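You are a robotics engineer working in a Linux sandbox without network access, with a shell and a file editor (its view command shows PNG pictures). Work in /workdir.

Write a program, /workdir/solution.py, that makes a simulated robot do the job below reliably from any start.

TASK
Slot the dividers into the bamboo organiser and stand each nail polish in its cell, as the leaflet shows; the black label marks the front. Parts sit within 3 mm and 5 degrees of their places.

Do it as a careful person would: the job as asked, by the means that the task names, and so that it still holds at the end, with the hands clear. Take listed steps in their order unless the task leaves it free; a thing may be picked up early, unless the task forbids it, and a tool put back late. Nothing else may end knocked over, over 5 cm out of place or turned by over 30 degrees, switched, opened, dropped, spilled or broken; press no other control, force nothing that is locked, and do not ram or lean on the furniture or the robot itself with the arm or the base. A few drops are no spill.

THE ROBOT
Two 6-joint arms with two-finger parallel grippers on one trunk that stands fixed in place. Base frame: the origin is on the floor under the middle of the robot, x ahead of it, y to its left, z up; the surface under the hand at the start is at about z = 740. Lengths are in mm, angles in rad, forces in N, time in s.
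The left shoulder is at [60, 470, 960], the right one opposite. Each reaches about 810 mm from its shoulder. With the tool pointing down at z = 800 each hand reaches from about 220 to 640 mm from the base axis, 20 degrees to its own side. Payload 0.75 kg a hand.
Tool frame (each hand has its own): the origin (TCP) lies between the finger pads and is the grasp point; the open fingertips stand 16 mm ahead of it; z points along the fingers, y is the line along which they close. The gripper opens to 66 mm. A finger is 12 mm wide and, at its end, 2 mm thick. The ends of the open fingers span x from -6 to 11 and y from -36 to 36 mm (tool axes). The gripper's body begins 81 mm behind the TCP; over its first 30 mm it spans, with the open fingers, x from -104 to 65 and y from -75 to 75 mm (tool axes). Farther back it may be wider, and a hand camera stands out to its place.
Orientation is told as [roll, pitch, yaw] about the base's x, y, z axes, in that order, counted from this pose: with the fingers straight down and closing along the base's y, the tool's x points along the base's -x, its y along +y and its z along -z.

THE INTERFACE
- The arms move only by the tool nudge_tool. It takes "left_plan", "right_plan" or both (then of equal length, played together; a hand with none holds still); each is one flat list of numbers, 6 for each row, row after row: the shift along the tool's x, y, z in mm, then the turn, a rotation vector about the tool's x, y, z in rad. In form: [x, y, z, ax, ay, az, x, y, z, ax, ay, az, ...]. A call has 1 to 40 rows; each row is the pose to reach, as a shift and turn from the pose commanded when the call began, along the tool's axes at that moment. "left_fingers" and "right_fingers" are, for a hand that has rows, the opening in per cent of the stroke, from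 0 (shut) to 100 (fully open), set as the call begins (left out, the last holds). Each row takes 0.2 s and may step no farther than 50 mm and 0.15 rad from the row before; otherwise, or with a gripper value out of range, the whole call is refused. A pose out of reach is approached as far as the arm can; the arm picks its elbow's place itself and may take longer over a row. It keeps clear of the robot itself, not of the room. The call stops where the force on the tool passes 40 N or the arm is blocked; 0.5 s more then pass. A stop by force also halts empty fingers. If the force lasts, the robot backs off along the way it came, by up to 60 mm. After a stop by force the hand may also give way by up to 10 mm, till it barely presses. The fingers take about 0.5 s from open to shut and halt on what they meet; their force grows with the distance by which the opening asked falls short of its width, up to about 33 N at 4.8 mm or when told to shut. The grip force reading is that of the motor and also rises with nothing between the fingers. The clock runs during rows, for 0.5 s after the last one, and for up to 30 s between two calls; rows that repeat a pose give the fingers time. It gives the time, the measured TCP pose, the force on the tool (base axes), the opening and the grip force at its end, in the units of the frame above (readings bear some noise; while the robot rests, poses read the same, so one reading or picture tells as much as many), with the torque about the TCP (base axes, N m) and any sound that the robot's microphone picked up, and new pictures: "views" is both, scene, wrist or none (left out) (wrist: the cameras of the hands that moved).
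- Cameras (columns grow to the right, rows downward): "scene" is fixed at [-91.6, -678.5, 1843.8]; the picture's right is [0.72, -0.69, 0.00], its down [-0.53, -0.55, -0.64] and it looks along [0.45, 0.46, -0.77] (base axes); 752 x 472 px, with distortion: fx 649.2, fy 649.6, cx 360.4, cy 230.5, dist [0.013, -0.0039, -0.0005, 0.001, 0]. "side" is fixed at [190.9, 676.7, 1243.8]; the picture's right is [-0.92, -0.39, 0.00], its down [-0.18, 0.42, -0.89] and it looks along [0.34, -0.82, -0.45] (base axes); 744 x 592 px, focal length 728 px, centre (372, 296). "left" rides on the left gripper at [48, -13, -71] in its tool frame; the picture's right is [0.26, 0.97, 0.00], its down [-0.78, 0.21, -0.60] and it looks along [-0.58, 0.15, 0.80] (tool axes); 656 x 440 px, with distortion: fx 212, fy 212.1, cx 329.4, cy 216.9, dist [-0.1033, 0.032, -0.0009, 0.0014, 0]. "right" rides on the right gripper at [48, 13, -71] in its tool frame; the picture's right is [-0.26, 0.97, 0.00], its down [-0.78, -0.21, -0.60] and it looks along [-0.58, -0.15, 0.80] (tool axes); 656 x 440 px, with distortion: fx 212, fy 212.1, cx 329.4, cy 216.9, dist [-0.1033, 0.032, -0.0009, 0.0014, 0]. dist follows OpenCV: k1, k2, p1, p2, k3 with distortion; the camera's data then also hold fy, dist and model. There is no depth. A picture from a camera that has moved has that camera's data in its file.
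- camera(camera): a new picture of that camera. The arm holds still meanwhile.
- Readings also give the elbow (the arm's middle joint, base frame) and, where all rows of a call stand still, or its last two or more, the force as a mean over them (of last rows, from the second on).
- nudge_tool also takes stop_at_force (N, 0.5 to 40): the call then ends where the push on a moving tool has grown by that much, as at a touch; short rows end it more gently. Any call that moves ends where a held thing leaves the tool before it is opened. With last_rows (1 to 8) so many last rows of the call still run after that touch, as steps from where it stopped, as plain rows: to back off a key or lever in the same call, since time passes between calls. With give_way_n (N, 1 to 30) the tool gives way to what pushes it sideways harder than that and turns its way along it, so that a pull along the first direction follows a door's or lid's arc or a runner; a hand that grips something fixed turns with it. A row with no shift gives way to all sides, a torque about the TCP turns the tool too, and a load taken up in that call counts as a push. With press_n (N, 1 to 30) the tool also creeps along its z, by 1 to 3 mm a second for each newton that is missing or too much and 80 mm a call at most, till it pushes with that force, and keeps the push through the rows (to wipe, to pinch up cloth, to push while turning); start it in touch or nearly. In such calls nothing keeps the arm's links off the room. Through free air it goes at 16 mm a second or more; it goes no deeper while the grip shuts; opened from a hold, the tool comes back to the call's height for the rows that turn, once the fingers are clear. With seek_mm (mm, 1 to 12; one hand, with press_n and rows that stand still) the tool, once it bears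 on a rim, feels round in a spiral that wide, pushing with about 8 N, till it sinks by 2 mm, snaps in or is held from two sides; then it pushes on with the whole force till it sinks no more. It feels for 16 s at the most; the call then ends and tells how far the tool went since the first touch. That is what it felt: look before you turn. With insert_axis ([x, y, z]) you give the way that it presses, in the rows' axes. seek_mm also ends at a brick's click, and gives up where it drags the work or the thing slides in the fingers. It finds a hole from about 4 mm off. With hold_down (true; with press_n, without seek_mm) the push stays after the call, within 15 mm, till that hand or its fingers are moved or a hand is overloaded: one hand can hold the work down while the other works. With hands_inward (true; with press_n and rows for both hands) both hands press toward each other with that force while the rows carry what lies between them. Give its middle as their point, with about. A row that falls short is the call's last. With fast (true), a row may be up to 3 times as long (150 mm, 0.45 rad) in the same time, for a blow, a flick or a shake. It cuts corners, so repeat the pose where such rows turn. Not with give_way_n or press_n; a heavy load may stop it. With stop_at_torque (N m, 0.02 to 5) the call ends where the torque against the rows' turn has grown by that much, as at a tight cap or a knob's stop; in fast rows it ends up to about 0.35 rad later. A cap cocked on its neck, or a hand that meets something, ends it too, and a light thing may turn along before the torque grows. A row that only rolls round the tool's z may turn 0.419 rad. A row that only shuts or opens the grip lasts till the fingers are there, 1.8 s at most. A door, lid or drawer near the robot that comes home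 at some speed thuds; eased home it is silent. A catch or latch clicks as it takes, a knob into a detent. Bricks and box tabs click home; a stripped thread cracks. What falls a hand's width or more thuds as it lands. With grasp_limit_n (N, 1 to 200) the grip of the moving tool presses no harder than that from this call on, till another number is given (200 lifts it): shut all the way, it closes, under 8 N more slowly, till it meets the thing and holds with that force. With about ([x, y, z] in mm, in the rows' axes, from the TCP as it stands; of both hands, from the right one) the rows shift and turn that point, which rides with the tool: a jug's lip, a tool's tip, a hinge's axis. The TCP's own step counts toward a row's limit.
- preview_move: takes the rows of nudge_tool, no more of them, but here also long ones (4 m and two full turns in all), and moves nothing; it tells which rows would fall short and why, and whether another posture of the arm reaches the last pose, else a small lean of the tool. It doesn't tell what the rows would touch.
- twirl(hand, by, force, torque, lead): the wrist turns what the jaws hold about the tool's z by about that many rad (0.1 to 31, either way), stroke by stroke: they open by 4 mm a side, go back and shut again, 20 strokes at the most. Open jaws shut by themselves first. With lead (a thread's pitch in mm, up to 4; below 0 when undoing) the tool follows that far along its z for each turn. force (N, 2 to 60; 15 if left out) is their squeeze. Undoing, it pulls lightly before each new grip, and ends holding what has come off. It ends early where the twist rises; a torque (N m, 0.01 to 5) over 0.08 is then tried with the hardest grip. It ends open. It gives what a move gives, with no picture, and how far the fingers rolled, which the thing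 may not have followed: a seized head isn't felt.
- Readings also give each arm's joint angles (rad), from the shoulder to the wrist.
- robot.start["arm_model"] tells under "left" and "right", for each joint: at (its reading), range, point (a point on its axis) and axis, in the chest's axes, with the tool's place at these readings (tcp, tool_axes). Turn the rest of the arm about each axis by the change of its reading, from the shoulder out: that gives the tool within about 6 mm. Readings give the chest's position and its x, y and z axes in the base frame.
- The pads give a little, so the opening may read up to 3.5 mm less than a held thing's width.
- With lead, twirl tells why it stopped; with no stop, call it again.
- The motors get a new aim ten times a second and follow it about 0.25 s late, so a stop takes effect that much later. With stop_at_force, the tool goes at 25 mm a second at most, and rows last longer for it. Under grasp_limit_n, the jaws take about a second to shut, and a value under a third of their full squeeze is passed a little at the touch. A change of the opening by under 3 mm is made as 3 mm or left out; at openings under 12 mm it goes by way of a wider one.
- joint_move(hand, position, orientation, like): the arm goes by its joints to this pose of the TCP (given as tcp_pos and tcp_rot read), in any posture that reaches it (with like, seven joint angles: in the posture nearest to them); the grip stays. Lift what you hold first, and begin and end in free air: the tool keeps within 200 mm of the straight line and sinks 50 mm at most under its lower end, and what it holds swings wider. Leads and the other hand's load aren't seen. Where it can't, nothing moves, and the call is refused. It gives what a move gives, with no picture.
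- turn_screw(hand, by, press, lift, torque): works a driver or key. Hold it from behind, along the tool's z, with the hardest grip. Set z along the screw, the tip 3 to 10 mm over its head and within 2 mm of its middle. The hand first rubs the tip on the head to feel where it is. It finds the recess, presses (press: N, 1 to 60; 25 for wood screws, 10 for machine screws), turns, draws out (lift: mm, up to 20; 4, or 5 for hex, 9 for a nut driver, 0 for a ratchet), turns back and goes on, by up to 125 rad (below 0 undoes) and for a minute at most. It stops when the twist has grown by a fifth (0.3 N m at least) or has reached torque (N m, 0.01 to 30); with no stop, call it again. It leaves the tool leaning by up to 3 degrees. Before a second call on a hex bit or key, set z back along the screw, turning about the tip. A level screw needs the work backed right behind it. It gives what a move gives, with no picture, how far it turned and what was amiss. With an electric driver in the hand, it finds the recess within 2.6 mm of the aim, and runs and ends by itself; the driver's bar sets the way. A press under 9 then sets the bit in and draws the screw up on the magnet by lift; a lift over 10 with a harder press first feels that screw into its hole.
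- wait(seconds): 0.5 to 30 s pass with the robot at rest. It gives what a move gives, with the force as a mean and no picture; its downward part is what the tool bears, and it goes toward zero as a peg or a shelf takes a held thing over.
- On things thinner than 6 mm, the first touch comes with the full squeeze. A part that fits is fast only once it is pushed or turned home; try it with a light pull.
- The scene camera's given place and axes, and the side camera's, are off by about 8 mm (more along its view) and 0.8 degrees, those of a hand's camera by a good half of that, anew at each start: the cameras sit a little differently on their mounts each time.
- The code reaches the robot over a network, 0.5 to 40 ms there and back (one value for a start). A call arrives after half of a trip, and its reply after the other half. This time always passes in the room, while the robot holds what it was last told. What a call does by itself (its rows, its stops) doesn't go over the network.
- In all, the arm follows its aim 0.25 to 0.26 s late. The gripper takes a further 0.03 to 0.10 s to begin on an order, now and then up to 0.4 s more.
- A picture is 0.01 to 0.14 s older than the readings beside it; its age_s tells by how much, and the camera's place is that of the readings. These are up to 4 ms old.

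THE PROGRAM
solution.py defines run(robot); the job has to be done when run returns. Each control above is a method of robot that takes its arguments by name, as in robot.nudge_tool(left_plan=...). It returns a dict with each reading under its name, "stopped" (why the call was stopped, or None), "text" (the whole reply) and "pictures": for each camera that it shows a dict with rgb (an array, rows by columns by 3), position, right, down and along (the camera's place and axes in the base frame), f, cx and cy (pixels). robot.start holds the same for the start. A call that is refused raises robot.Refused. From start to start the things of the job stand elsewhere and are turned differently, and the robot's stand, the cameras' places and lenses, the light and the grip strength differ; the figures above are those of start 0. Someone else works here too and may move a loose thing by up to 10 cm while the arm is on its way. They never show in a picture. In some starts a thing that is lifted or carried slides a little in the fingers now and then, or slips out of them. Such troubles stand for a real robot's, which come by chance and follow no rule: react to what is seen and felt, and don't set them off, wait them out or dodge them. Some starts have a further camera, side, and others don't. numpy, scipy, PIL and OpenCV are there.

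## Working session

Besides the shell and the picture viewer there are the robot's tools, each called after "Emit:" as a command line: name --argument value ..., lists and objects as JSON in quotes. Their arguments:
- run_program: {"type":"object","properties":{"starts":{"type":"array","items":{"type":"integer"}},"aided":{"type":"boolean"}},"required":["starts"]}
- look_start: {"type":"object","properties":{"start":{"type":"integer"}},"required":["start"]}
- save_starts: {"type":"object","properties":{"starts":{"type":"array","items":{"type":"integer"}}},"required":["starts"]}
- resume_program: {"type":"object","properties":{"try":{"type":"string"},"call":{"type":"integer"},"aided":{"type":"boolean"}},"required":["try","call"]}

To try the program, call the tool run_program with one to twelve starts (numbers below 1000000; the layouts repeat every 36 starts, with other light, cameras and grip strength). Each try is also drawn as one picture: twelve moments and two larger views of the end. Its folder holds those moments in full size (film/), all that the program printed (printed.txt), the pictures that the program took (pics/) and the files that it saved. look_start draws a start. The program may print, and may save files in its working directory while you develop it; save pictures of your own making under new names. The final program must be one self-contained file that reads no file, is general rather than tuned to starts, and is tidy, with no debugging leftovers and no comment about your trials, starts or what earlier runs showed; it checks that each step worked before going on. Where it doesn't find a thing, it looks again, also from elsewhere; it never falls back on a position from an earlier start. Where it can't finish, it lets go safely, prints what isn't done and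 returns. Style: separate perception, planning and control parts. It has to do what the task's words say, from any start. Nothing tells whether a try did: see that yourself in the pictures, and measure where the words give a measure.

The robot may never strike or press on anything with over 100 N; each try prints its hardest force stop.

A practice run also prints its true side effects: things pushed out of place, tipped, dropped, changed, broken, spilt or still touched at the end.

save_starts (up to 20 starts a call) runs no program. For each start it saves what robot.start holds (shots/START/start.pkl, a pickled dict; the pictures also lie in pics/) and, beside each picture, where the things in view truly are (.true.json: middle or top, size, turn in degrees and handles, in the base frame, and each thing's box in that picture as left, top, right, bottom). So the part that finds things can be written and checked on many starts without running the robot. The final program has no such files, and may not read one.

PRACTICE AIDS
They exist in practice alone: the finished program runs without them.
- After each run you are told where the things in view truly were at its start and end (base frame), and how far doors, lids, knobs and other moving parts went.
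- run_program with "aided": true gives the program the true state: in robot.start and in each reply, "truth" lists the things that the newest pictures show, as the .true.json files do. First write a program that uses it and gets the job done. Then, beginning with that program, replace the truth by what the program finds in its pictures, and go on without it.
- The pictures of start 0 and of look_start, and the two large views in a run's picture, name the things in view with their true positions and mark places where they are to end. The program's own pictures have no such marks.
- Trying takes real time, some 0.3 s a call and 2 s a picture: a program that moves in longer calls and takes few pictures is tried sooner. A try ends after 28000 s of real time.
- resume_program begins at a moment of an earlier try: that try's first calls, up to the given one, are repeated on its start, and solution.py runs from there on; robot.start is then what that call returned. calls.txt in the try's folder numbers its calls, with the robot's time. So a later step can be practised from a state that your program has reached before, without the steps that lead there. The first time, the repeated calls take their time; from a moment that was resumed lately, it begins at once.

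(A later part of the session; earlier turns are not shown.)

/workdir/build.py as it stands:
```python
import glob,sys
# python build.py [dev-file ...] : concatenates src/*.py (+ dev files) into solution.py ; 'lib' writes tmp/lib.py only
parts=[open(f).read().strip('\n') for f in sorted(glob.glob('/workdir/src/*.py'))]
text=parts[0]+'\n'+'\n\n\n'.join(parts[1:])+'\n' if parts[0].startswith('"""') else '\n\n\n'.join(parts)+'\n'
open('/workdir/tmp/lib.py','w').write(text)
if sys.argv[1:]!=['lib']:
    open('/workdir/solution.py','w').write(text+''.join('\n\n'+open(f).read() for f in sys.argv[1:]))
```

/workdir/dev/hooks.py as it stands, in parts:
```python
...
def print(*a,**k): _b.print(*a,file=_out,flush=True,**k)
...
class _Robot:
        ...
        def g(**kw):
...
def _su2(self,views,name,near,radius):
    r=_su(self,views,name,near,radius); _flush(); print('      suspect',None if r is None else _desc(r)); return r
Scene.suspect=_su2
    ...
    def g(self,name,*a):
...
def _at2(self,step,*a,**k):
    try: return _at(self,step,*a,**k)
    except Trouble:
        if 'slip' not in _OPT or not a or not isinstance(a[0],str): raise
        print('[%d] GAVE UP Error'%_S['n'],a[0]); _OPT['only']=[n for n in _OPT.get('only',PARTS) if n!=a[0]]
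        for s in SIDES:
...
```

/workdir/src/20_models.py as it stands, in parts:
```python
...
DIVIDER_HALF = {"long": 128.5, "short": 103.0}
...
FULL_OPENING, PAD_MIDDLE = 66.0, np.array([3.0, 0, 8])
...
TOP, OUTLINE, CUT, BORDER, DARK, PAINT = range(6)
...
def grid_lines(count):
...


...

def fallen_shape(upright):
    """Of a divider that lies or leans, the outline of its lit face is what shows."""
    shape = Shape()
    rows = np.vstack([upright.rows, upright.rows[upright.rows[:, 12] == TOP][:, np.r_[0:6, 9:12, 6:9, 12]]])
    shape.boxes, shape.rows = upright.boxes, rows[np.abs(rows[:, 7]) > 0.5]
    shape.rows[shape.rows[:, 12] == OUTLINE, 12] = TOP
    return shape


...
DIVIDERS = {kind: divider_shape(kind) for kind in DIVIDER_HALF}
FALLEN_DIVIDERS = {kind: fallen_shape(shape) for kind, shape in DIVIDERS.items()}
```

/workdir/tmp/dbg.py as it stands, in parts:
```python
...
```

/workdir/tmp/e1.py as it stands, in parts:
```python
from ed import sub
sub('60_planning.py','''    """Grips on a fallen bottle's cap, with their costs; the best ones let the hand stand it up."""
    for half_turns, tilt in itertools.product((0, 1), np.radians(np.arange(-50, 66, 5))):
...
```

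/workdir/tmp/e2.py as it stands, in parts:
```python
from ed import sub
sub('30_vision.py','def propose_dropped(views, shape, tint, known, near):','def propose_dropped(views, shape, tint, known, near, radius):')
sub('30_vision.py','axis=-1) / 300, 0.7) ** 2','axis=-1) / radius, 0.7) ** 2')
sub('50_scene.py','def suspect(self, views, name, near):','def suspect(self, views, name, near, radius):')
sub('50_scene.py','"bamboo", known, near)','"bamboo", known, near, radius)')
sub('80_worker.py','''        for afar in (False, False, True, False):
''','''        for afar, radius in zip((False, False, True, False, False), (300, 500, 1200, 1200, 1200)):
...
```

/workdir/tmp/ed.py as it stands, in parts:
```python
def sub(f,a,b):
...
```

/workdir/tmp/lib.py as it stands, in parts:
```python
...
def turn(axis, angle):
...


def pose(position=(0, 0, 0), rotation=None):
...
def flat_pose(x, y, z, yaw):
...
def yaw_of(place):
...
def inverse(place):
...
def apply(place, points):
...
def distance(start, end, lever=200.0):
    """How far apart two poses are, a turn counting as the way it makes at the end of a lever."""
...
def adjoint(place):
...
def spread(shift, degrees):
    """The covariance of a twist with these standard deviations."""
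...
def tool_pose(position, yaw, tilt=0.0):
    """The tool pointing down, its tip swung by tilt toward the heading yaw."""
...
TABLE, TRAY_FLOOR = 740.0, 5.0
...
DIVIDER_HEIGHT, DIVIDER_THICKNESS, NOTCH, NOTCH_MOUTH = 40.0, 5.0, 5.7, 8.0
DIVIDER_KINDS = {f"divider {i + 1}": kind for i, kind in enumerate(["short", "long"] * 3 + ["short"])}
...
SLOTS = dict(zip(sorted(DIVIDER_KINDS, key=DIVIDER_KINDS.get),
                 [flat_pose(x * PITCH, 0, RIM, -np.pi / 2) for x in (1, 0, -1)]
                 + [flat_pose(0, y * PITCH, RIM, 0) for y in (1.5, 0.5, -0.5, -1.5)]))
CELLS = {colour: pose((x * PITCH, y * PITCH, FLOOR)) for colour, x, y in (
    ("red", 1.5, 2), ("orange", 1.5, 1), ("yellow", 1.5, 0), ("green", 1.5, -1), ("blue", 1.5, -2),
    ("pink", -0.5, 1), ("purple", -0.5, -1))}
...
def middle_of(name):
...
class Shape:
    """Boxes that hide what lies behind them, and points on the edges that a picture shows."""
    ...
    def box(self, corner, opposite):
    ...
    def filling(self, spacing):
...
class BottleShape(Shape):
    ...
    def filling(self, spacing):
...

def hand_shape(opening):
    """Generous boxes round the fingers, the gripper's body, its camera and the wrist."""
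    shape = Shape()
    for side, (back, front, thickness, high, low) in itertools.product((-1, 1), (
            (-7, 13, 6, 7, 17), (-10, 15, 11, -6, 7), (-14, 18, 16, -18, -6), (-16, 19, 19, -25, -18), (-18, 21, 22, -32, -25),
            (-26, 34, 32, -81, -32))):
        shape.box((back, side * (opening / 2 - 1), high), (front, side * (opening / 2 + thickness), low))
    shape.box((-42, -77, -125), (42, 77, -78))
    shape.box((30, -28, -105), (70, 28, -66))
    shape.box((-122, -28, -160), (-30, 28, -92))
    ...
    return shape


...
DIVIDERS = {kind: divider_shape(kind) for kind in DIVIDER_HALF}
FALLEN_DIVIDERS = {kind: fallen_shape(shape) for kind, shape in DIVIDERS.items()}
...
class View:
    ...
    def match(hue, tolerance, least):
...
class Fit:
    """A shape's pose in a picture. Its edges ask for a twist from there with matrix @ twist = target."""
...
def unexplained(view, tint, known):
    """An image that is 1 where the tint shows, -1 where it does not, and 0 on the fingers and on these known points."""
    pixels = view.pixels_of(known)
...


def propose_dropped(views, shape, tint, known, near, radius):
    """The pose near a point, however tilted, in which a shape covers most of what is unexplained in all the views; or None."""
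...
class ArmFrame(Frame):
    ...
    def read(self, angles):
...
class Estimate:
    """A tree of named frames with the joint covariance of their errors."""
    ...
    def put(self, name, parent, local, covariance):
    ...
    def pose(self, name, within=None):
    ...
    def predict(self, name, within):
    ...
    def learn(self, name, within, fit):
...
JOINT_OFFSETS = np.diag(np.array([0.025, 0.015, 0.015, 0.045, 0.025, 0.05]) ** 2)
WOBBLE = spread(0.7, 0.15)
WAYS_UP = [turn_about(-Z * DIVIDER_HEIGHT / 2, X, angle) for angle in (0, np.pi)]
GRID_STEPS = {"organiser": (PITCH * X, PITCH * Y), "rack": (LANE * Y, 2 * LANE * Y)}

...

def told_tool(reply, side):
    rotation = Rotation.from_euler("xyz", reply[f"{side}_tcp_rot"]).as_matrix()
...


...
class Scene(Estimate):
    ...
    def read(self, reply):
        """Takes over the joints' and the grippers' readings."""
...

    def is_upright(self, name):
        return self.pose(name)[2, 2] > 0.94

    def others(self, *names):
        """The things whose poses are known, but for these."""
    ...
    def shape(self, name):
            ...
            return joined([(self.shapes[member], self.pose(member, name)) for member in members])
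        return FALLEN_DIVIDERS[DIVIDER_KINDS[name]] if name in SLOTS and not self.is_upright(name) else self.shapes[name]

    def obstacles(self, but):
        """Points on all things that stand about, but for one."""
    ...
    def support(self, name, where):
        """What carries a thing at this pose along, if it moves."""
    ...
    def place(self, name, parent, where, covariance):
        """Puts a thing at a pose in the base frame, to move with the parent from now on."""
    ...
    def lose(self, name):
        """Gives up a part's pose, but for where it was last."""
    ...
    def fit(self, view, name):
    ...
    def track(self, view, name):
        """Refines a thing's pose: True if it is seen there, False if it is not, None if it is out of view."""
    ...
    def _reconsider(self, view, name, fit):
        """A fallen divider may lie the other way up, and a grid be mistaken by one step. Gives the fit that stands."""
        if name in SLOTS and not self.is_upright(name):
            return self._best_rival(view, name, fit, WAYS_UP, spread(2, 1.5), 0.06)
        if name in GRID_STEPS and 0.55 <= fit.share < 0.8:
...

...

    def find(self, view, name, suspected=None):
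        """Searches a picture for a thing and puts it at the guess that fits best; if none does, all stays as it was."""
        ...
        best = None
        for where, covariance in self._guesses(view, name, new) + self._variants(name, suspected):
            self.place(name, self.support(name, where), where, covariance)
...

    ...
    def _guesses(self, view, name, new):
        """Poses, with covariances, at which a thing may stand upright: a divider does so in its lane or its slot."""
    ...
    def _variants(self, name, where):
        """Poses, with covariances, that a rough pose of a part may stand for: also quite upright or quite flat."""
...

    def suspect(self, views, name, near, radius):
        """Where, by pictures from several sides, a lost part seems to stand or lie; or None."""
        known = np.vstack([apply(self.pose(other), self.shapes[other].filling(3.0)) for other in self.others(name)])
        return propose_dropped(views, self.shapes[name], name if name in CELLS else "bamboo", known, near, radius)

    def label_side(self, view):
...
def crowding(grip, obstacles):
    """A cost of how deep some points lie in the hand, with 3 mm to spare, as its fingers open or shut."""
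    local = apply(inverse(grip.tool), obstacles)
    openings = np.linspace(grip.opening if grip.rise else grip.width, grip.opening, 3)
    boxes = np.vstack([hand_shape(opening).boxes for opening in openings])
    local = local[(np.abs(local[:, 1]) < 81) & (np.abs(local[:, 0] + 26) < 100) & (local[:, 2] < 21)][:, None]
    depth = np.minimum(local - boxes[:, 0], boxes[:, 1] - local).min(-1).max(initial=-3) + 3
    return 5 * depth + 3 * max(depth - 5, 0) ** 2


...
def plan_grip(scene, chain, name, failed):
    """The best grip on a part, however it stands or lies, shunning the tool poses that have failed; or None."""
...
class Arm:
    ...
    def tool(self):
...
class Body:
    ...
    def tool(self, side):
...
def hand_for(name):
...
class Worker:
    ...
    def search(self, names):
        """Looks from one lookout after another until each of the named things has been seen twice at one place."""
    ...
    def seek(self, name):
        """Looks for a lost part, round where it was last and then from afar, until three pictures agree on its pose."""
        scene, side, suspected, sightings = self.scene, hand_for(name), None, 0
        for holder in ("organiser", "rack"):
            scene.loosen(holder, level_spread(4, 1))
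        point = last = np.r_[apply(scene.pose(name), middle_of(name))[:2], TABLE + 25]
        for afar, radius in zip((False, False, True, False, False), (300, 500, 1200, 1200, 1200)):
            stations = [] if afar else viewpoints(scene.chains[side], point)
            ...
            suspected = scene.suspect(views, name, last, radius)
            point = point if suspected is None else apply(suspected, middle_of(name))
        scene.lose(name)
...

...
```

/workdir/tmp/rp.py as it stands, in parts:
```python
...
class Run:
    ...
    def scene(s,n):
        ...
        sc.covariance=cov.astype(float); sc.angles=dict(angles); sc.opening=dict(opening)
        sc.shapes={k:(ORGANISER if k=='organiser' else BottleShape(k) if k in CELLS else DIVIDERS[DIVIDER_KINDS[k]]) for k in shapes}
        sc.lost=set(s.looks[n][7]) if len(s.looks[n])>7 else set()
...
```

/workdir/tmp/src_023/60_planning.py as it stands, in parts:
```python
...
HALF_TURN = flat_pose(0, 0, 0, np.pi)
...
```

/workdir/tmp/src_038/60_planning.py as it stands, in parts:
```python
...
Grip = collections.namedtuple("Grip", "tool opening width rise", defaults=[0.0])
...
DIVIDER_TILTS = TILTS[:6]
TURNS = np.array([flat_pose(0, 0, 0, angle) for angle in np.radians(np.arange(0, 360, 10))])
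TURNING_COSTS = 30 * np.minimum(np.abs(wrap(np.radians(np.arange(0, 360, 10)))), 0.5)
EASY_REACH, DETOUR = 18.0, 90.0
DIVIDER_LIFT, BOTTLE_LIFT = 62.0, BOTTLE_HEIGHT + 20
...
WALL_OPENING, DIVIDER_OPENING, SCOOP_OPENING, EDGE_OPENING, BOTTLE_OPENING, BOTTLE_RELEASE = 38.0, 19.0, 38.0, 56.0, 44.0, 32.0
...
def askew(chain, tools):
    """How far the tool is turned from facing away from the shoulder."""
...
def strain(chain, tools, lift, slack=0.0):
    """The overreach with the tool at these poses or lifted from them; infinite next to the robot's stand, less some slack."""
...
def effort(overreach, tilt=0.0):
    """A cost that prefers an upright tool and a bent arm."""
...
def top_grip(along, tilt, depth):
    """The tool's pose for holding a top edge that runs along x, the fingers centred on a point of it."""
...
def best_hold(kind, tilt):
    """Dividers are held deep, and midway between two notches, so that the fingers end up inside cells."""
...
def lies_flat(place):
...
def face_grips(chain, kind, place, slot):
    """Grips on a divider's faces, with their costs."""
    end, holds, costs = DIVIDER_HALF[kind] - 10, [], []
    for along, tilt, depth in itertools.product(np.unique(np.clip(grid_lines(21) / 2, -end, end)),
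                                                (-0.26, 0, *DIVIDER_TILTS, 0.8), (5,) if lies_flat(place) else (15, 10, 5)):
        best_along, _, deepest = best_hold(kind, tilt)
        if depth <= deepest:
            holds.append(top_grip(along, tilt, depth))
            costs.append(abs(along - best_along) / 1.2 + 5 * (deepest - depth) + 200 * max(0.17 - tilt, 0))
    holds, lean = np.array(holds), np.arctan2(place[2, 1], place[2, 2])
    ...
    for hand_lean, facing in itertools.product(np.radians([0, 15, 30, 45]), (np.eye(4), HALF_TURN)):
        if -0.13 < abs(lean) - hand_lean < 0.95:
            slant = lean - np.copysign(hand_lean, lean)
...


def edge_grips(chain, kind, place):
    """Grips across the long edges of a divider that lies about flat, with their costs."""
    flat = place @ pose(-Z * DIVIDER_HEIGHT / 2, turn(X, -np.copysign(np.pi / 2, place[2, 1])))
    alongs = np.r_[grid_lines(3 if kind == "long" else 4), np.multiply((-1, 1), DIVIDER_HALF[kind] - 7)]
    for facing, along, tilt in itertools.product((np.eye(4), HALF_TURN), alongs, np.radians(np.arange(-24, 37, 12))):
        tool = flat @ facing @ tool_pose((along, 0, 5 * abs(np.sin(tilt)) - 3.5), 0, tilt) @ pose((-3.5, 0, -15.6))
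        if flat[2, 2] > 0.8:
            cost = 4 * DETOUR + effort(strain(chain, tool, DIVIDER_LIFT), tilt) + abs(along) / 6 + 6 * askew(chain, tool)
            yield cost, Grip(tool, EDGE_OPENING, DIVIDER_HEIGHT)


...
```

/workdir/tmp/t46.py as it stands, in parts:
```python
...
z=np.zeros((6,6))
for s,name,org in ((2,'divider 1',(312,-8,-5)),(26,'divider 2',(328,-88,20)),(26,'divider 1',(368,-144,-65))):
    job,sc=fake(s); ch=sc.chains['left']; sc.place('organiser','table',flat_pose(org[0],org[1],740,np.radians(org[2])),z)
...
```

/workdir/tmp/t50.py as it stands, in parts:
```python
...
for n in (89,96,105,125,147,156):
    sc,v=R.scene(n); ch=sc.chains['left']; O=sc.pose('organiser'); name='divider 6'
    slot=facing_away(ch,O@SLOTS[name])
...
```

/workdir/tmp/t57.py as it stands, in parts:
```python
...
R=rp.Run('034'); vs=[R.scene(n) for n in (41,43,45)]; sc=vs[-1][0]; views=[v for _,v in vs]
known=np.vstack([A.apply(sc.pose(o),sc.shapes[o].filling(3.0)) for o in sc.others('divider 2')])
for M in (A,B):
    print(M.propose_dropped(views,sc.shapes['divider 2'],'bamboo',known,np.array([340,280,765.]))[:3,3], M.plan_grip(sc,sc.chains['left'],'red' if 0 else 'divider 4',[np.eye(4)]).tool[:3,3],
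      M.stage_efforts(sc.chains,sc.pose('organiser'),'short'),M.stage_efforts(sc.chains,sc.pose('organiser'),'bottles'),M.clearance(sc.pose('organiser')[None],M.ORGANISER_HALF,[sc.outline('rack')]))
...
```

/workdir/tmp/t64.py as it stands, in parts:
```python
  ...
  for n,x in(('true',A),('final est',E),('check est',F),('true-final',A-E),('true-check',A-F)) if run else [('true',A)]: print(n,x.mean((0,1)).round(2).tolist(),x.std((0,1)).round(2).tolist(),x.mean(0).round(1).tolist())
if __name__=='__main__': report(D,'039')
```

```bash
cd /workdir && cat tmp/ed.py && cp -r src tmp/src_040 && cat > tmp/t70.py <<'E'
# multi-view trials of toppled guesses on logged seeks
from rp import *
import time,re
def trial(sc,views,name,where,cov,thr,order):
    est=Estimate(); est.put(name,None,where,cov); kind=DIVIDER_KINDS[name]
    for i,v in enumerate(views): est.put(i,None,v.place,spread(0.7,0.15))
    fits={}
    for i in order*2:
        v=views[i]; g,c=est.predict(name,i)
        shape=FALLEN_DIVIDERS[kind] if est.pose(name)[2,2]<thr else DIVIDERS[kind]
        f=Fit(v,shape,g,1.5*c,[(sc.shapes[o],inverse(v.place)@sc.pose(o)) for o in sc.others(name)]); fits[i]=f
        if f.share>0.55: est.learn(name,i,f)
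    return sum(f.count*f.share**2 for f in fits.values()),est.pose(name),[(round(f.share,2),f.in_view) for f in fits.values()]
def toppled(last):
    c=apply(last,middle_of('divider 1')); base=flat_pose(c[0],c[1],TABLE+21,yaw_of(last)); out=[]
    for deg in (25,55,90,120):
        for s in (-1,1):
            p=base@pose(-s*12*Y,turn(X,s*np.radians(deg)))
            e=adjoint(pose(-Z*20,turn(X,-s*np.radians(deg))))
            out.append((p@pose(Z*20),e@spread((8,8,3),(12,1.5,2))@e.T))
    return out
def d(p): 
    c=apply(p,-Z*20); return '%s roll %.0f'%(c.round(1),np.degrees(np.arctan2(p[1,2],p[2,2])))
if __name__=='__main__':
  for run,n0,name in [('040_start189',153,'divider 6'),('040_start197',399,'divider 5'),('040_start185',37,'divider 2'),('040_start182',157,'divider 4'),('040_start191',36,'divider 2'),('040_start196',36,'divider 2')]:
    R=Run(run); ns=[n for n in R.order if n>n0][:3]; views=[]
    for n in ns:
        sc,v=R.scene(n); sc.lose(name); sc.track(v,'organiser'); sc.track(v,'rack'); views.append(v)
    last=sc.pose(name); print(run,name,'last',d(last))
    rough=sc.suspect(views,name,apply(last,middle_of(name)),300)
    for thr in (0.94,0.7):
        t=time.time(); T=[trial(sc,views,name,w,c,thr,[0,1,2])+(k,) for k,(w,c) in enumerate(toppled(last)+sc._variants(name,rough))]
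        T.sort(key=lambda t:-t[0])
        for s,p,sh,k in T[:3]: print('  thr',thr,'#%d %.0f'%(k,s),d(p),sh,'%.0fs'%(time.time()-t))
E
python build.py lib && python tmp/t70.py
```

```text
def sub(f,a,b):
    f='/workdir/src/'+f; t=open(f).read(); assert t.count(a)==1,(f,a,t.count(a)); open(f,'w').write(t.replace(a,b))
040_start189 divider 6 last [553.4 248.5 855.2] roll 0
  thr 0.94 #0 270 [554.  270.  765.1] roll 20 [(0.12, 135), (0.92, 171), (0.96, 152)] 2s
  thr 0.94 #2 176 [554.  275.  765.3] roll 40 [(0.92, 126), (0.76, 135), (0.51, 135)] 2s
  thr 0.94 #6 111 [544.1 281.6 758.7] roll 131 [(0.61, 176), (0.41, 100), (0.74, 163)] 2s
  thr 0.7 #9 353 [554.1 271.1 763.2] roll 20 [(0.99, 84), (0.93, 168), (0.97, 147)] 3s
  thr 0.7 #0 305 [554.  272.1 765.1] roll 20 [(0.67, 135), (0.93, 167), (0.95, 152)] 3s
  thr 0.7 #1 181 [576.9 212.8 765.2] roll 1 [(0.73, 189), (0.66, 133), (0.73, 180)] 3s
040_start197 divider 5 last [565.8 210.5 843.5] roll 1
  thr 0.94 #4 385 [554.  227.  760.4] roll 90 [(1.0, 131), (1.0, 124), (1.0, 130)] 2s
  thr 0.94 #6 156 [555.2 230.2 758. ] roll 99 [(0.3, 133), (0.61, 122), (0.98, 130)] 2s
  thr 0.94 #5 136 [554.2 227.9 761.1] roll -88 [(0.14, 132), (0.8, 123), (0.82, 131)] 2s
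  thr 0.7 #4 385 [554.  227.  760.4] roll 90 [(1.0, 131), (1.0, 124), (1.0, 130)] 2s
  thr 0.7 #6 156 [555.2 230.2 758. ] roll 99 [(0.3, 133), (0.61, 122), (0.98, 130)] 2s
  thr 0.7 #5 136 [554.2 227.9 761.1] roll -88 [(0.14, 132), (0.8, 123), (0.82, 131)] 2s
040_start185 divider 2 last [547.1 159.4 837.9] roll 1
  thr 0.94 #3 279 [550.9 136.8 766.3] roll -30 [(0.92, 118), (0.73, 132), (0.98, 147)] 2s
  thr 0.94 #8 230 [551.3 136.3 766.3] roll -33 [(0.93, 114), (0.69, 127), (0.89, 136)] 2s
  thr 0.94 #1 217 [551.3 136.2 766.1] roll -33 [(0.93, 115), (0.69, 127), (0.87, 128)] 2s
  thr 0.7 #8 246 [551.2 136.2 768.4] roll -36 [(0.81, 186), (0.76, 187), (0.67, 209)] 2s
  thr 0.7 #1 202 [551.2 136.4 768.6] roll -36 [(0.69, 178), (0.76, 189), (0.66, 208)] 2s
  thr 0.7 #9 127 [551.1 135.9 765.2] roll 147 [(0.7, 105), (0.78, 95), (0.77, 101)] 2s
040_start182 divider 4 last [604.4 345.5 858.1] roll 0
  thr 0.94 #0 224 [605.9 371.9 767.9] roll 31 [(0.82, 71), (0.96, 147), (0.73, 142)] 3s
  thr 0.94 #8 135 [606.5 373.7 768.4] roll 40 [(0.85, 122), (0.71, 120), (0.5, 135)] 3s
  thr 0.94 #2 128 [607.4 374.2 764.3] roll 40 [(0.87, 120), (0.68, 103), (0.51, 135)] 3s
  thr 0.7 #0 141 [605.9 369.6 765.3] roll 26 [(0.5, 123), (0.71, 168), (0.74, 160)] 3s
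  thr 0.7 #8 123 [605.8 369.8 765.4] roll 22 [(0.76, 74), (0.64, 170), (0.66, 163)] 3s
  thr 0.7 #9 122 [606.4 374.5 767.7] roll -140 [(0.82, 132), (0.65, 105), (0.53, 146)] 3s
040_start191 divider 2 last [547.  251.5 840. ] roll -1
  thr 0.94 #8 318 [542.3 272.7 767.6] roll 67 [(0.96, 107), (0.98, 121), (0.97, 119)] 2s
  thr 0.94 #2 281 [542.4 273.6 768. ] roll 70 [(0.9, 144), (0.93, 122), (0.86, 120)] 2s
  thr 0.94 #4 244 [541.3 274.9 770.4] roll 70 [(0.79, 149), (0.93, 123), (0.85, 120)] 2s
  thr 0.7 #8 318 [542.3 272.7 767.6] roll 67 [(0.96, 107), (0.98, 121), (0.97, 119)] 2s
  thr 0.7 #2 281 [542.4 273.6 768. ] roll 70 [(0.9, 144), (0.93, 122), (0.86, 120)] 2s
  thr 0.7 #4 244 [541.3 274.9 770.4] roll 70 [(0.79, 149), (0.93, 123), (0.85, 120)] 2s
040_start196 divider 2 last [609.9 197.  835.2] roll -2
  thr 0.94 #2 302 [609.1 212.5 769.1] roll 70 [(0.96, 138), (0.9, 117), (0.95, 114)] 3s
  thr 0.94 #4 275 [608.3 213.4 770.4] roll 69 [(0.89, 139), (0.92, 117), (0.91, 112)] 3s
  thr 0.94 #7 133 [608.9 211.7 767.3] roll -111 [(0.81, 99), (0.69, 108), (0.76, 107)] 3s
  thr 0.7 #2 302 [609.1 212.5 769.1] roll 70 [(0.96, 138), (0.9, 117), (0.95, 114)] 3s
  thr 0.7 #4 275 [608.3 213.4 770.4] roll 69 [(0.89, 139), (0.92, 117), (0.91, 112)] 3s
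  thr 0.7 #7 133 [608.9 211.7 767.3] roll -111 [(0.81, 99), (0.69, 108), (0.76, 107)] 3s
```

```bash
cd /workdir && cat > tmp/e70.py <<'E'
from ed import sub
sub('20_models.py','''def hand_shape(opening):
    """Generous boxes round the fingers, the gripper's body, its camera and the wrist."""
    shape = Shape()
    for side, (back, front, thickness, high, low) in itertools.product((-1, 1), (
            (-7, 13, 6, 7, 17), (-10, 15, 11, -6, 7), (-14, 18, 16, -18, -6), (-16, 19, 19, -25, -18), (-18, 21, 22, -32, -25),
            (-26, 34, 32, -81, -32))):
        shape.box((back, side * (opening / 2 - 1), high), (front, side * (opening / 2 + thickness), low))
''','''def hand_shape(opening, stroke=0.0):
    """Generous boxes round the fingers as they shut by some stroke, the gripper's body, its camera and the wrist."""
    shape = Shape()
    for side, (back, front, thickness, reach) in itertools.product((-1, 1), (
            (-7, 13, 6, 17), (-10, 15, 11, 7), (-14, 18, 16, -6), (-16, 19, 19, -18), (-18, 21, 22, -25), (-26, 34, 32, -32))):
        shape.box((back, side * ((opening - stroke) / 2 - 1), -81), (front, side * (opening / 2 + thickness), reach))
''')
sub('60_planning.py','''    openings = np.linspace(grip.opening if grip.rise else grip.width, grip.opening, 3)
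    boxes = np.vstack([hand_shape(opening).boxes for opening in openings])
''','''    boxes = hand_shape(grip.opening, 0 if grip.rise else grip.opening - grip.width).boxes
''')
sub('60_planning.py','return 5 * depth + 3 * max(depth - 5, 0) ** 2','return 5 * depth + 25 * max(depth - 4, 0) ** 2')
sub('30_vision.py','''    """An image that is 1 where the tint shows, -1 where it does not, and 0 on the fingers and on these known points."""''',
'''    """An image that is 1 where the tint shows, -1 where it does not, and 0 on the fingers and on these known points."""''')
sub('50_scene.py','''        return FALLEN_DIVIDERS[DIVIDER_KINDS[name]] if name in SLOTS and not self.is_upright(name) else self.shapes[name]
''','''        return divider_look(name, self.pose(name)) if name in SLOTS else self.shapes[name]
''')
sub('50_scene.py','''    def is_upright(self, name):
        return self.pose(name)[2, 2] > 0.94
''','''    def is_upright(self, name):
        return self.pose(name)[2, 2] > UPRIGHT
''')
sub('50_scene.py','''WOBBLE = spread(0.7, 0.15)
''','''WOBBLE = spread(0.7, 0.15)
UPRIGHT = 0.94
''')
sub('50_scene.py','''def told_tool(reply, side):''','''def divider_look(name, place):
    return (DIVIDERS if place[2, 2] > UPRIGHT else FALLEN_DIVIDERS)[DIVIDER_KINDS[name]]


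def toppled(last):
    """Poses, with covariances, of a divider that has come down from this pose on the rack's posts and toppled."""
    level = flat_pose(*apply(last, -Z * DIVIDER_HEIGHT / 2)[:2], TABLE + 22, yaw_of(last))
    for angle in np.radians([25, -25, 55, -55, 90, -90, 120, -120]):
        rolled = pose(rotation=turn(X, angle)) @ pose(Z * DIVIDER_HEIGHT / 2)
        effect = adjoint(inverse(rolled))
        yield level @ pose(-np.sign(angle) * 12 * Y) @ rolled, effect @ spread((8, 8, 3), (12, 1.5, 2)) @ effect.T


def told_tool(reply, side):''')
sub('50_scene.py','''        if name in SLOTS and not self.is_upright(name):
            return self._best_rival''','''        if name in SLOTS and self.pose(name)[2, 2] < 0.5:
            return self._best_rival''')
sub('50_scene.py','''    def find(self, view, name, suspected=None):''','''    def find(self, view, name, suspected=()):''')
sub('50_scene.py','''self._guesses(view, name, new) + self._variants(name, suspected):''','''[*self._guesses(view, name, new), *suspected]:''')
sub('50_scene.py','''    def suspect(self, views, name, near, radius):
        """Where, by pictures from several sides, a lost part seems to stand or lie; or None."""
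        known = np.vstack([apply(self.pose(other), self.shapes[other].filling(3.0)) for other in self.others(name)])
        return propose_dropped(views, self.shapes[name], name if name in CELLS else "bamboo", known, near, radius)
''','''    def _agreement(self, views, name, where, covariance):
        """Refines a guess at a divider by several pictures: the edge points that then fit, their share, and the pose."""
        trial, fits = Estimate(), {}
        trial.put(name, None, where, covariance)
        for view in views:
            trial.put(view, None, view.place, WOBBLE)
        for view in views * 2:
            others = [(self.shapes[other], inverse(view.place) @ self.pose(other)) for other in self.others(name)]
            fits[view] = Fit(view, divider_look(name, trial.pose(name)), *trial.predict(name, view), others)
            if fits[view].share > 0.55:
                trial.learn(name, view, fits[view])
        count = sum(fit.count for fit in fits.values())
        return count, count / (1 + sum(fit.in_view for fit in fits.values())), trial.pose(name)

    def suspect(self, views, name, last, radius):
        """Poses, with covariances, in which by pictures from several sides a lost part may stand or lie."""
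        shape, tint = self.shapes[name], name if name in CELLS else "bamboo"
        known = np.vstack([apply(self.pose(other), self.shapes[other].filling(3.0)) for other in self.others(name)])
        guesses = self._variants(name, propose_dropped(views, shape, tint, known, apply(last, middle_of(name)), radius))
        if name in CELLS:
            return guesses
        solid, best = cKDTree(known), (80, None)
        for guess in [*guesses, *toppled(last)]:
            count, share, where = self._agreement(views, name, *guess)
            if share > 0.65 and (solid.query(apply(where, shape.filling(5.0)))[0] < 2.5).mean() < 0.2:
                best = max(best, (count * share ** 2, where), key=lambda option: option[0])
        return guesses if best[1] is None else [(best[1], spread((2, 1.5, 1.5), (3, 0.7, 0.7)))]
''')
sub('80_worker.py','''        scene, side, suspected, sightings = self.scene, hand_for(name), None, 0
''','''        scene, side, suspected, sightings = self.scene, hand_for(name), [], 0
''')
sub('80_worker.py','''        point = last = np.r_[apply(scene.pose(name), middle_of(name))[:2], TABLE + 25]
''','''        last = scene.pose(name)
        point = np.r_[apply(last, middle_of(name))[:2], TABLE + 25]
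''')
sub('80_worker.py','''            point = point if suspected is None else apply(suspected, middle_of(name))''','''            point = apply(suspected[0][0], middle_of(name)) if suspected else point''')
E
cd tmp && python e70.py && cd .. && sed -i "s/print('      suspect',None if r is None else _desc(r))/print('      suspect',len(r),_desc(r[0][0]) if r else '')/" dev/hooks.py && cp tmp/lib.py tmp/lib_old.py && python build.py lib && cat > tmp/t71.py <<'E'
from rp import *
import time
def d(p): 
    c=apply(p,-Z*20); return '%s roll %.0f'%(c.round(1),np.degrees(np.arctan2(p[1,2],p[2,2])))
CASES=[('040_start189',153,'divider 6'),('040_start197',399,'divider 5'),('040_start185',37,'divider 2'),('040_start182',157,'divider 4'),('040_start191',36,'divider 2'),('040_start196',36,'divider 2')]
def case(run,n0,name):
    R=Run(run); ns=[n for n in R.order if n>n0][:6]; views=[]
    for n in ns[:3]:
        sc,v=R.scene(n); sc.lose(name); sc.track(v,'organiser'); sc.track(v,'rack'); views.append(v)
        if n==ns[0]: last=sc.pose(name)
    t=time.time(); S=sc.suspect(views,name,last,300); print(run,name,len(S),d(S[0][0]) if S else None,'%.0fs'%(time.time()-t))
    if not S: return
    sc.place(name,sc.support(name,S[0][0]),*S[0]); sc.lost.discard(name)
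    return sc
if __name__=='__main__':
  out={}
  for run,n0,name in CASES:
    sc=case(run,n0,name); out[run]=(sc,name)
    t=time.time(); g=plan_grip(sc,sc.chains['left'],name,[]); P=sc.pose(name)
    print('   ',None if g is None else 'open %.0f width %.0f rise %.0f crowd %.0f held %s toolz %s'%(g.opening,g.width,g.rise,crowding(g,sc.obstacles(name)),(inverse(P)@g.tool)[:3,3].round(),g.tool[:3,2].round(2)),'%.0fs'%(time.time()-t))
  pickle.dump(out,open('/workdir/tmp/lean.pkl','wb'))
E
python tmp/t71.py
```

```text
040_start189 divider 6 1 [553.5 275.1 765.2] roll 40 3s
    open 30 width 5 rise 0 crowd 15 held [-115.   -3.  -15.] toolz [ 0.15 -0.5  -0.85] 0s
040_start197 divider 5 1 [554.1 227.1 760.5] roll 90 2s
    open 56 width 40 rise 0 crowd 0 held [ 29. -12. -20.] toolz [-0.01 -0.01 -1.  ] 0s
040_start185 divider 2 1 [550.9 136.5 766.3] roll -31 3s
    open 20 width 5 rise 0 crowd 34 held [  8.   0. -10.] toolz [ 0.58  0.38 -0.72] 0s
040_start182 divider 4 1 [605.9 371.9 768. ] roll 31 3s
    open 51 width 5 rise 0 crowd 13 held [127. -11. -12.] toolz [ 0.56 -0.02 -0.83] 1s
040_start191 divider 2 1 [542.3 272.7 767.6] roll 67 3s
    open 68 width 5 rise 0 crowd 17 held [-115.  -15.  -18.] toolz [ 0.17 -0.26 -0.95] 0s
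040_start196 divider 2 1 [609.1 212.5 769.2] roll 70 3s
    open 56 width 40 rise 0 crowd 0 held [-118.  -12.  -20.] toolz [-0.01  0.35 -0.94] 0s
```

```bash
cd /workdir && cat > tmp/e71.py <<'E'
from ed import sub
sub('20_models.py','''def fallen_shape(upright):
    """Of a divider that lies or leans, the outline of its lit face is what shows."""
    shape = Shape()
    rows = np.vstack([upright.rows, upright.rows[upright.rows[:, 12] == TOP][:, np.r_[0:6, 9:12, 6:9, 12]]])
    shape.boxes, shape.rows = upright.boxes, rows[np.abs(rows[:, 7]) > 0.5]
    shape.rows[shape.rows[:, 12] == OUTLINE, 12] = TOP
    return shape
''','''def fallen_shape(upright, up):
    """Of a divider that lies or leans, with this direction pointing up, the outlines of the lit faces are what shows."""
    shape = Shape()
    rows = np.vstack([upright.rows, upright.rows[np.abs(upright.rows[:, 3]) > 0.5][:, np.r_[0:6, 9:12, 6:9, 12]]])
    light, light_beside = rows[:, 6:9] @ up, np.maximum(rows[:, 9:12] @ up, 0)
    rows[:, 12] = np.where(rows[:, 12] == CUT, CUT, np.where(light > light_beside + 0.5, TOP, OUTLINE))
    shape.boxes, shape.rows = upright.boxes, rows[light > 0.4 - 0.7 * np.abs(rows[:, 7])]
    return shape
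''')
sub('20_models.py','''
FALLEN_DIVIDERS = {kind: fallen_shape(shape) for kind, shape in DIVIDERS.items()}''','')
sub('50_scene.py','''    return (DIVIDERS if place[2, 2] > UPRIGHT else FALLEN_DIVIDERS)[DIVIDER_KINDS[name]]
''','''    shape = DIVIDERS[DIVIDER_KINDS[name]]
    return shape if place[2, 2] > UPRIGHT else fallen_shape(shape, place[2, :3])
''')
sub('60_planning.py','hand_shape(grip.opening, 0 if grip.rise else grip.opening - grip.width).boxes','hand_shape(grip.opening, 0 if grip.rise else grip.opening - grip.width + 12).boxes')
sub('60_planning.py','''    end, holds, costs = DIVIDER_HALF[kind] - 10, [], []
    for along, tilt, depth in itertools.product(np.unique(np.clip(grid_lines(21) / 2, -end, end)),
                                                (-0.26, 0, *DIVIDER_TILTS, 0.8), (5,) if lies_flat(place) else (15, 10, 5)):
        best_along, _, deepest = best_hold(kind, tilt)
        if depth <= deepest:
            holds.append(top_grip(along, tilt, depth))
''','''    end, holds, costs = DIVIDER_HALF[kind] - 9, [], []
    for along, tilt, depth in itertools.product(grid_lines(13 if kind == "long" else 11) / 2,
                                                (-0.26, 0, *DIVIDER_TILTS, 0.8), (5,) if lies_flat(place) else (15, 10, 5)):
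        best_along, _, deepest = best_hold(kind, tilt)
        if depth <= deepest:
            pads = apply(top_grip(along, tilt, depth), PAD_MIDDLE)[0]
            along += np.clip(pads, -end, end) - pads
            holds.append(top_grip(along, tilt, depth))
''')
sub('60_planning.py','if -0.13 < abs(lean) - hand_lean < 0.95:','if -0.13 < abs(lean) - hand_lean < (0.95 if lies_flat(place) else 0.6):')
E
cd tmp && python e71.py && cd .. && python build.py lib && cat >> tmp/t71.py <<'E'
E
sed -i "s/    t=time.time(); S=sc.suspect/    A=sc._agreement; L=[]\n    def A2(*a):\n        r=A(*a); L.append((r[0]*r[1]**2,r[1],r[2])); return r\n    sc._agreement=A2\n    t=time.time(); S=sc.suspect/; s/    if not S: return/    del sc._agreement; print('     ',*['%.0f %.2f %s;'%(s,h,d(p)) for s,h,p in sorted(L,key=lambda l:-l[0])[:3]])\n    if not S: return/" tmp/t71.py && python tmp/t71.py
```

```text
040_start189 divider 6 1 [554.1 271.3 763.8] roll 20 4s
      339 0.96 [554.1 271.3 763.8] roll 20; 245 0.87 [554.4 271.2 763.1] roll -160; 152 0.71 [554.6 273.  767. ] roll 32;
    open 25 width 5 rise 0 crowd 5 held [-118.   -1.  -15.] toolz [ 0.16 -0.26 -0.95] 0s
040_start197 divider 5 1 [554.1 227.1 760.5] roll 90 3s
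      383 1.00 [554.1 227.1 760.5] roll 90; 207 0.81 [553.9 227.  760.9] roll -87; 169 0.76 [552.6 227.2 762.7] roll 84;
    open 56 width 40 rise 0 crowd 0 held [ 29. -12. -20.] toolz [-0.01 -0.01 -1.  ] 0s
040_start185 divider 2 1 [550.9 137.  763.6] roll -26 3s
      294 0.97 [550.9 137.  763.6] roll -26; 293 0.97 [551.  137.  763.4] roll -26; 153 0.72 [551.1 136.1 768.5] roll -36;
    open 46 width 5 rise 0 crowd 20 held [-119.    7.  -16.] toolz [ 0.26 -0.02 -0.97] 0s
040_start182 divider 4 1 [605.9 370.7 765.8] roll 26 3s
      247 0.95 [605.9 370.7 765.8] roll 26; 163 0.75 [605.9 372.3 768.4] roll 32; 140 0.82 [606.1 370.7 765.8] roll -153;
    open 47 width 5 rise 0 crowd 20 held [-118.   -7.  -16.] toolz [ 0.18 -0.01 -0.98] 0s
040_start191 divider 2 1 [542.3 271.2 765.8] roll 60 3s
      337 0.99 [542.3 271.2 765.8] roll 60; 337 0.99 [542.2 271.2 765.9] roll 60; 281 0.90 [542.4 274.1 768.2] roll 70;
    open 56 width 40 rise 0 crowd 0 held [-118.  -12.  -20.] toolz [ 0.02  0.49 -0.87] 1s
040_start196 divider 2 1 [609.  209.9 767.2] roll 61 3s
      309 0.98 [609.  209.9 767.2] roll 61; 123 0.74 [609.1 209.7 766.3] roll -119; 104 0.62 [609.1 214.1 761.1] roll -70;
    open 56 width 40 rise 0 crowd 5 held [-118.  -12.  -20.] toolz [-0.02  0.49 -0.87] 0s
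```

```bash
cd /workdir && cat > tmp/e72.py <<'E'
from ed import sub
sub('60_planning.py','''    for facing, along, tilt in itertools.product((np.eye(4), HALF_TURN), alongs, np.radians(np.arange(-24, 37, 12))):
        tool = flat @ facing @ tool_pose((along, 0, 5 * abs(np.sin(tilt)) - 3.5), 0, tilt) @ pose((-3.5, 0, -15.6))
        if flat[2, 2] > 0.8:
            cost = 4 * DETOUR + effort(strain(chain, tool, DIVIDER_LIFT), tilt) + abs(along) / 6 + 6 * askew(chain, tool)
            yield cost, Grip(tool, EDGE_OPENING, DIVIDER_HEIGHT)
''','''    tilts = np.radians(np.arange(-24, 37, 12)) if flat[2, 2] > 0.7 else ()
    for facing, along, tilt, depth in itertools.product((np.eye(4), HALF_TURN), alongs, tilts, (3.5, 6.5, 9.5)):
        tool = flat @ facing @ tool_pose((along, 0, 5 * abs(np.sin(tilt)) - depth), 0, tilt) @ pose((-3.5, 0, -15.6))
        cost = 4 * DETOUR + effort(strain(chain, tool, DIVIDER_LIFT), tilt) + abs(along) / 6 + 6 * askew(chain, tool)
        yield cost - 3 * depth, Grip(tool, EDGE_OPENING, DIVIDER_HEIGHT)
''')
sub('60_planning.py','"""Grips across the long edges of a divider that lies about flat, with their costs."""','"""Grips across the long edges of a divider that is nearer to flat than to upright, with their costs."""')
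E
cd tmp && python e72.py && cd .. && python build.py lib && cat > tmp/t72.py <<'E'
from rp import *
import re, lib_old as O
for run in sys.argv[1:]:
    R=Run(run); out=''; same=0; tot=0
    for l in open(R.dir+'/dbg.txt'):
        m=re.match(r'\[(\d+)\] t=\d+ (take|put_bottle) (.*)',l)
        if not m: continue
        n=min(k for k in R.order if k>int(m.group(1))); sc,_=R.scene(n); name=m.group(3)
        if m.group(2)=='take':
            ch=sc.chains[hand_for(name)]; a,b=plan_grip(sc,ch,name,[]),O.plan_grip(sc,ch,name,[]); tot+=1
            if a is not None and b is not None and distance(a.tool,b.tool)<0.1: same+=1
            else: out+=' DIFF %s %s'%(name,None if a is None or b is None else round(distance(a.tool,b.tool)))
        elif sc.held('right'):
            held=sc.pose('right tool',name); T=sc.pose('organiser')@CELLS[name]@TURNS@held
            a,b=[(TURNING_COSTS+f(sc.chains['right'],T,sc.obstacles(name))) for f in (cell_costs,O.cell_costs)]
            out+=' %.0f/%.0f%s'%(a.min(),b.min(),'*'*int(a.argmin()!=b.argmin()))
    print(run,same,tot,out,flush=True)
E
python tmp/t72.py 039_start160 039_start161 039_start170 039_start175 039_start180 039_start181
```

```text
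039_start160 14 14  1/1 1/1 1/1 5/5 2/2 3/3 3/3
039_start161 14 14  2/2 3/3 2/2 5/5 4/4 3/3 5/5
039_start170 14 14  5/5 4/4 6/6 6/6 6/6 5/5 7/7
039_start175 14 14  0/0 1/1 1/1 2/2 1/1 2/2 3/3
039_start180 15 15  0/0 1/1 1/1 3/3 1/1 3/3 4/4
039_start181 15 15  2/2 1/1 1/1 4/4 3/3 2/2 0/0 3/3
```

```bash
cd /workdir && python - <<'E'
t=open('dev/hooks.py').read()
t=t.replace("if 'slip' not in _OPT or not a or not isinstance(a[0],str): raise","if 'go on' not in _OPT or not a or not isinstance(a[0],str): raise")
open('dev/hooks.py','w').write(t)
E
echo '{"slip":[40,65,2.5],"only":["divider 1","divider 2","divider 3","divider 4","divider 5","divider 6","divider 7"]}' > dev/opts.json; python build.py dev/hooks.py && python tmp/lint.py
cat > tmp/ev.py <<'E'
# per injected drop: how it landed and what followed
import sys,re,glob,numpy as np
for d in sorted(glob.glob('/workdir/runs/%s*'%sys.argv[1])):
    print('==',d.split('/')[-1]); cur=None
    for l in open(d+'/dbg.txt'):
        if 'INJECTED DROP' in l:
            if cur: print(cur)
            cur=l.split()[0]+' '+' '.join(l.split()[3:-1]).replace('divider ','d')+':'; first=True
        elif cur is None: continue
        elif l.startswith('      grip') and cur.split(':')[0].split()[1][-1] in l[:22]:
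            z=float(re.findall(r'z-axis \[(.*?)\]',l)[0].split()[2]); m=re.search(r'width (\d+) crowd (\d+) held \[\s*(-?\d+)',l)
            cur+=' %d°%s'%(np.degrees(np.arccos(z)),'-' if not m else ('E' if m.group(1)=='40' else 'F')+m.group(3)+'c'+m.group(2)*(m.group(2)!='0'))
        elif 'TROUBLE' in l:
            if first: first=False; continue
            t=l.split('TROUBLE')[1]
            cur+=' <'+l.split()[0][1:-1]+' '+next((v for k,v in (('cannot be brought','anew'),('not in the fingers','N'),('slipped','SLIP'),('not where it was','moved'),('not to be found','NF'),('out of reach','reach'),('not seen in','unseen'),('no place','noplace'),('force','FORCE'),('groove','groove')) if k in t),t.strip()[:40])+'>'
        elif 'push_home divider' in l: cur+=' HOME'
        elif l.startswith('Stopped'): cur+=' STOPPED'
        elif 'Error' in l: cur+=l.strip()
    print(cur)
E
```

```text
unused def run
unused arg effect place
2420 lines; longer than 120/130/140: [60, 0, 0]
```

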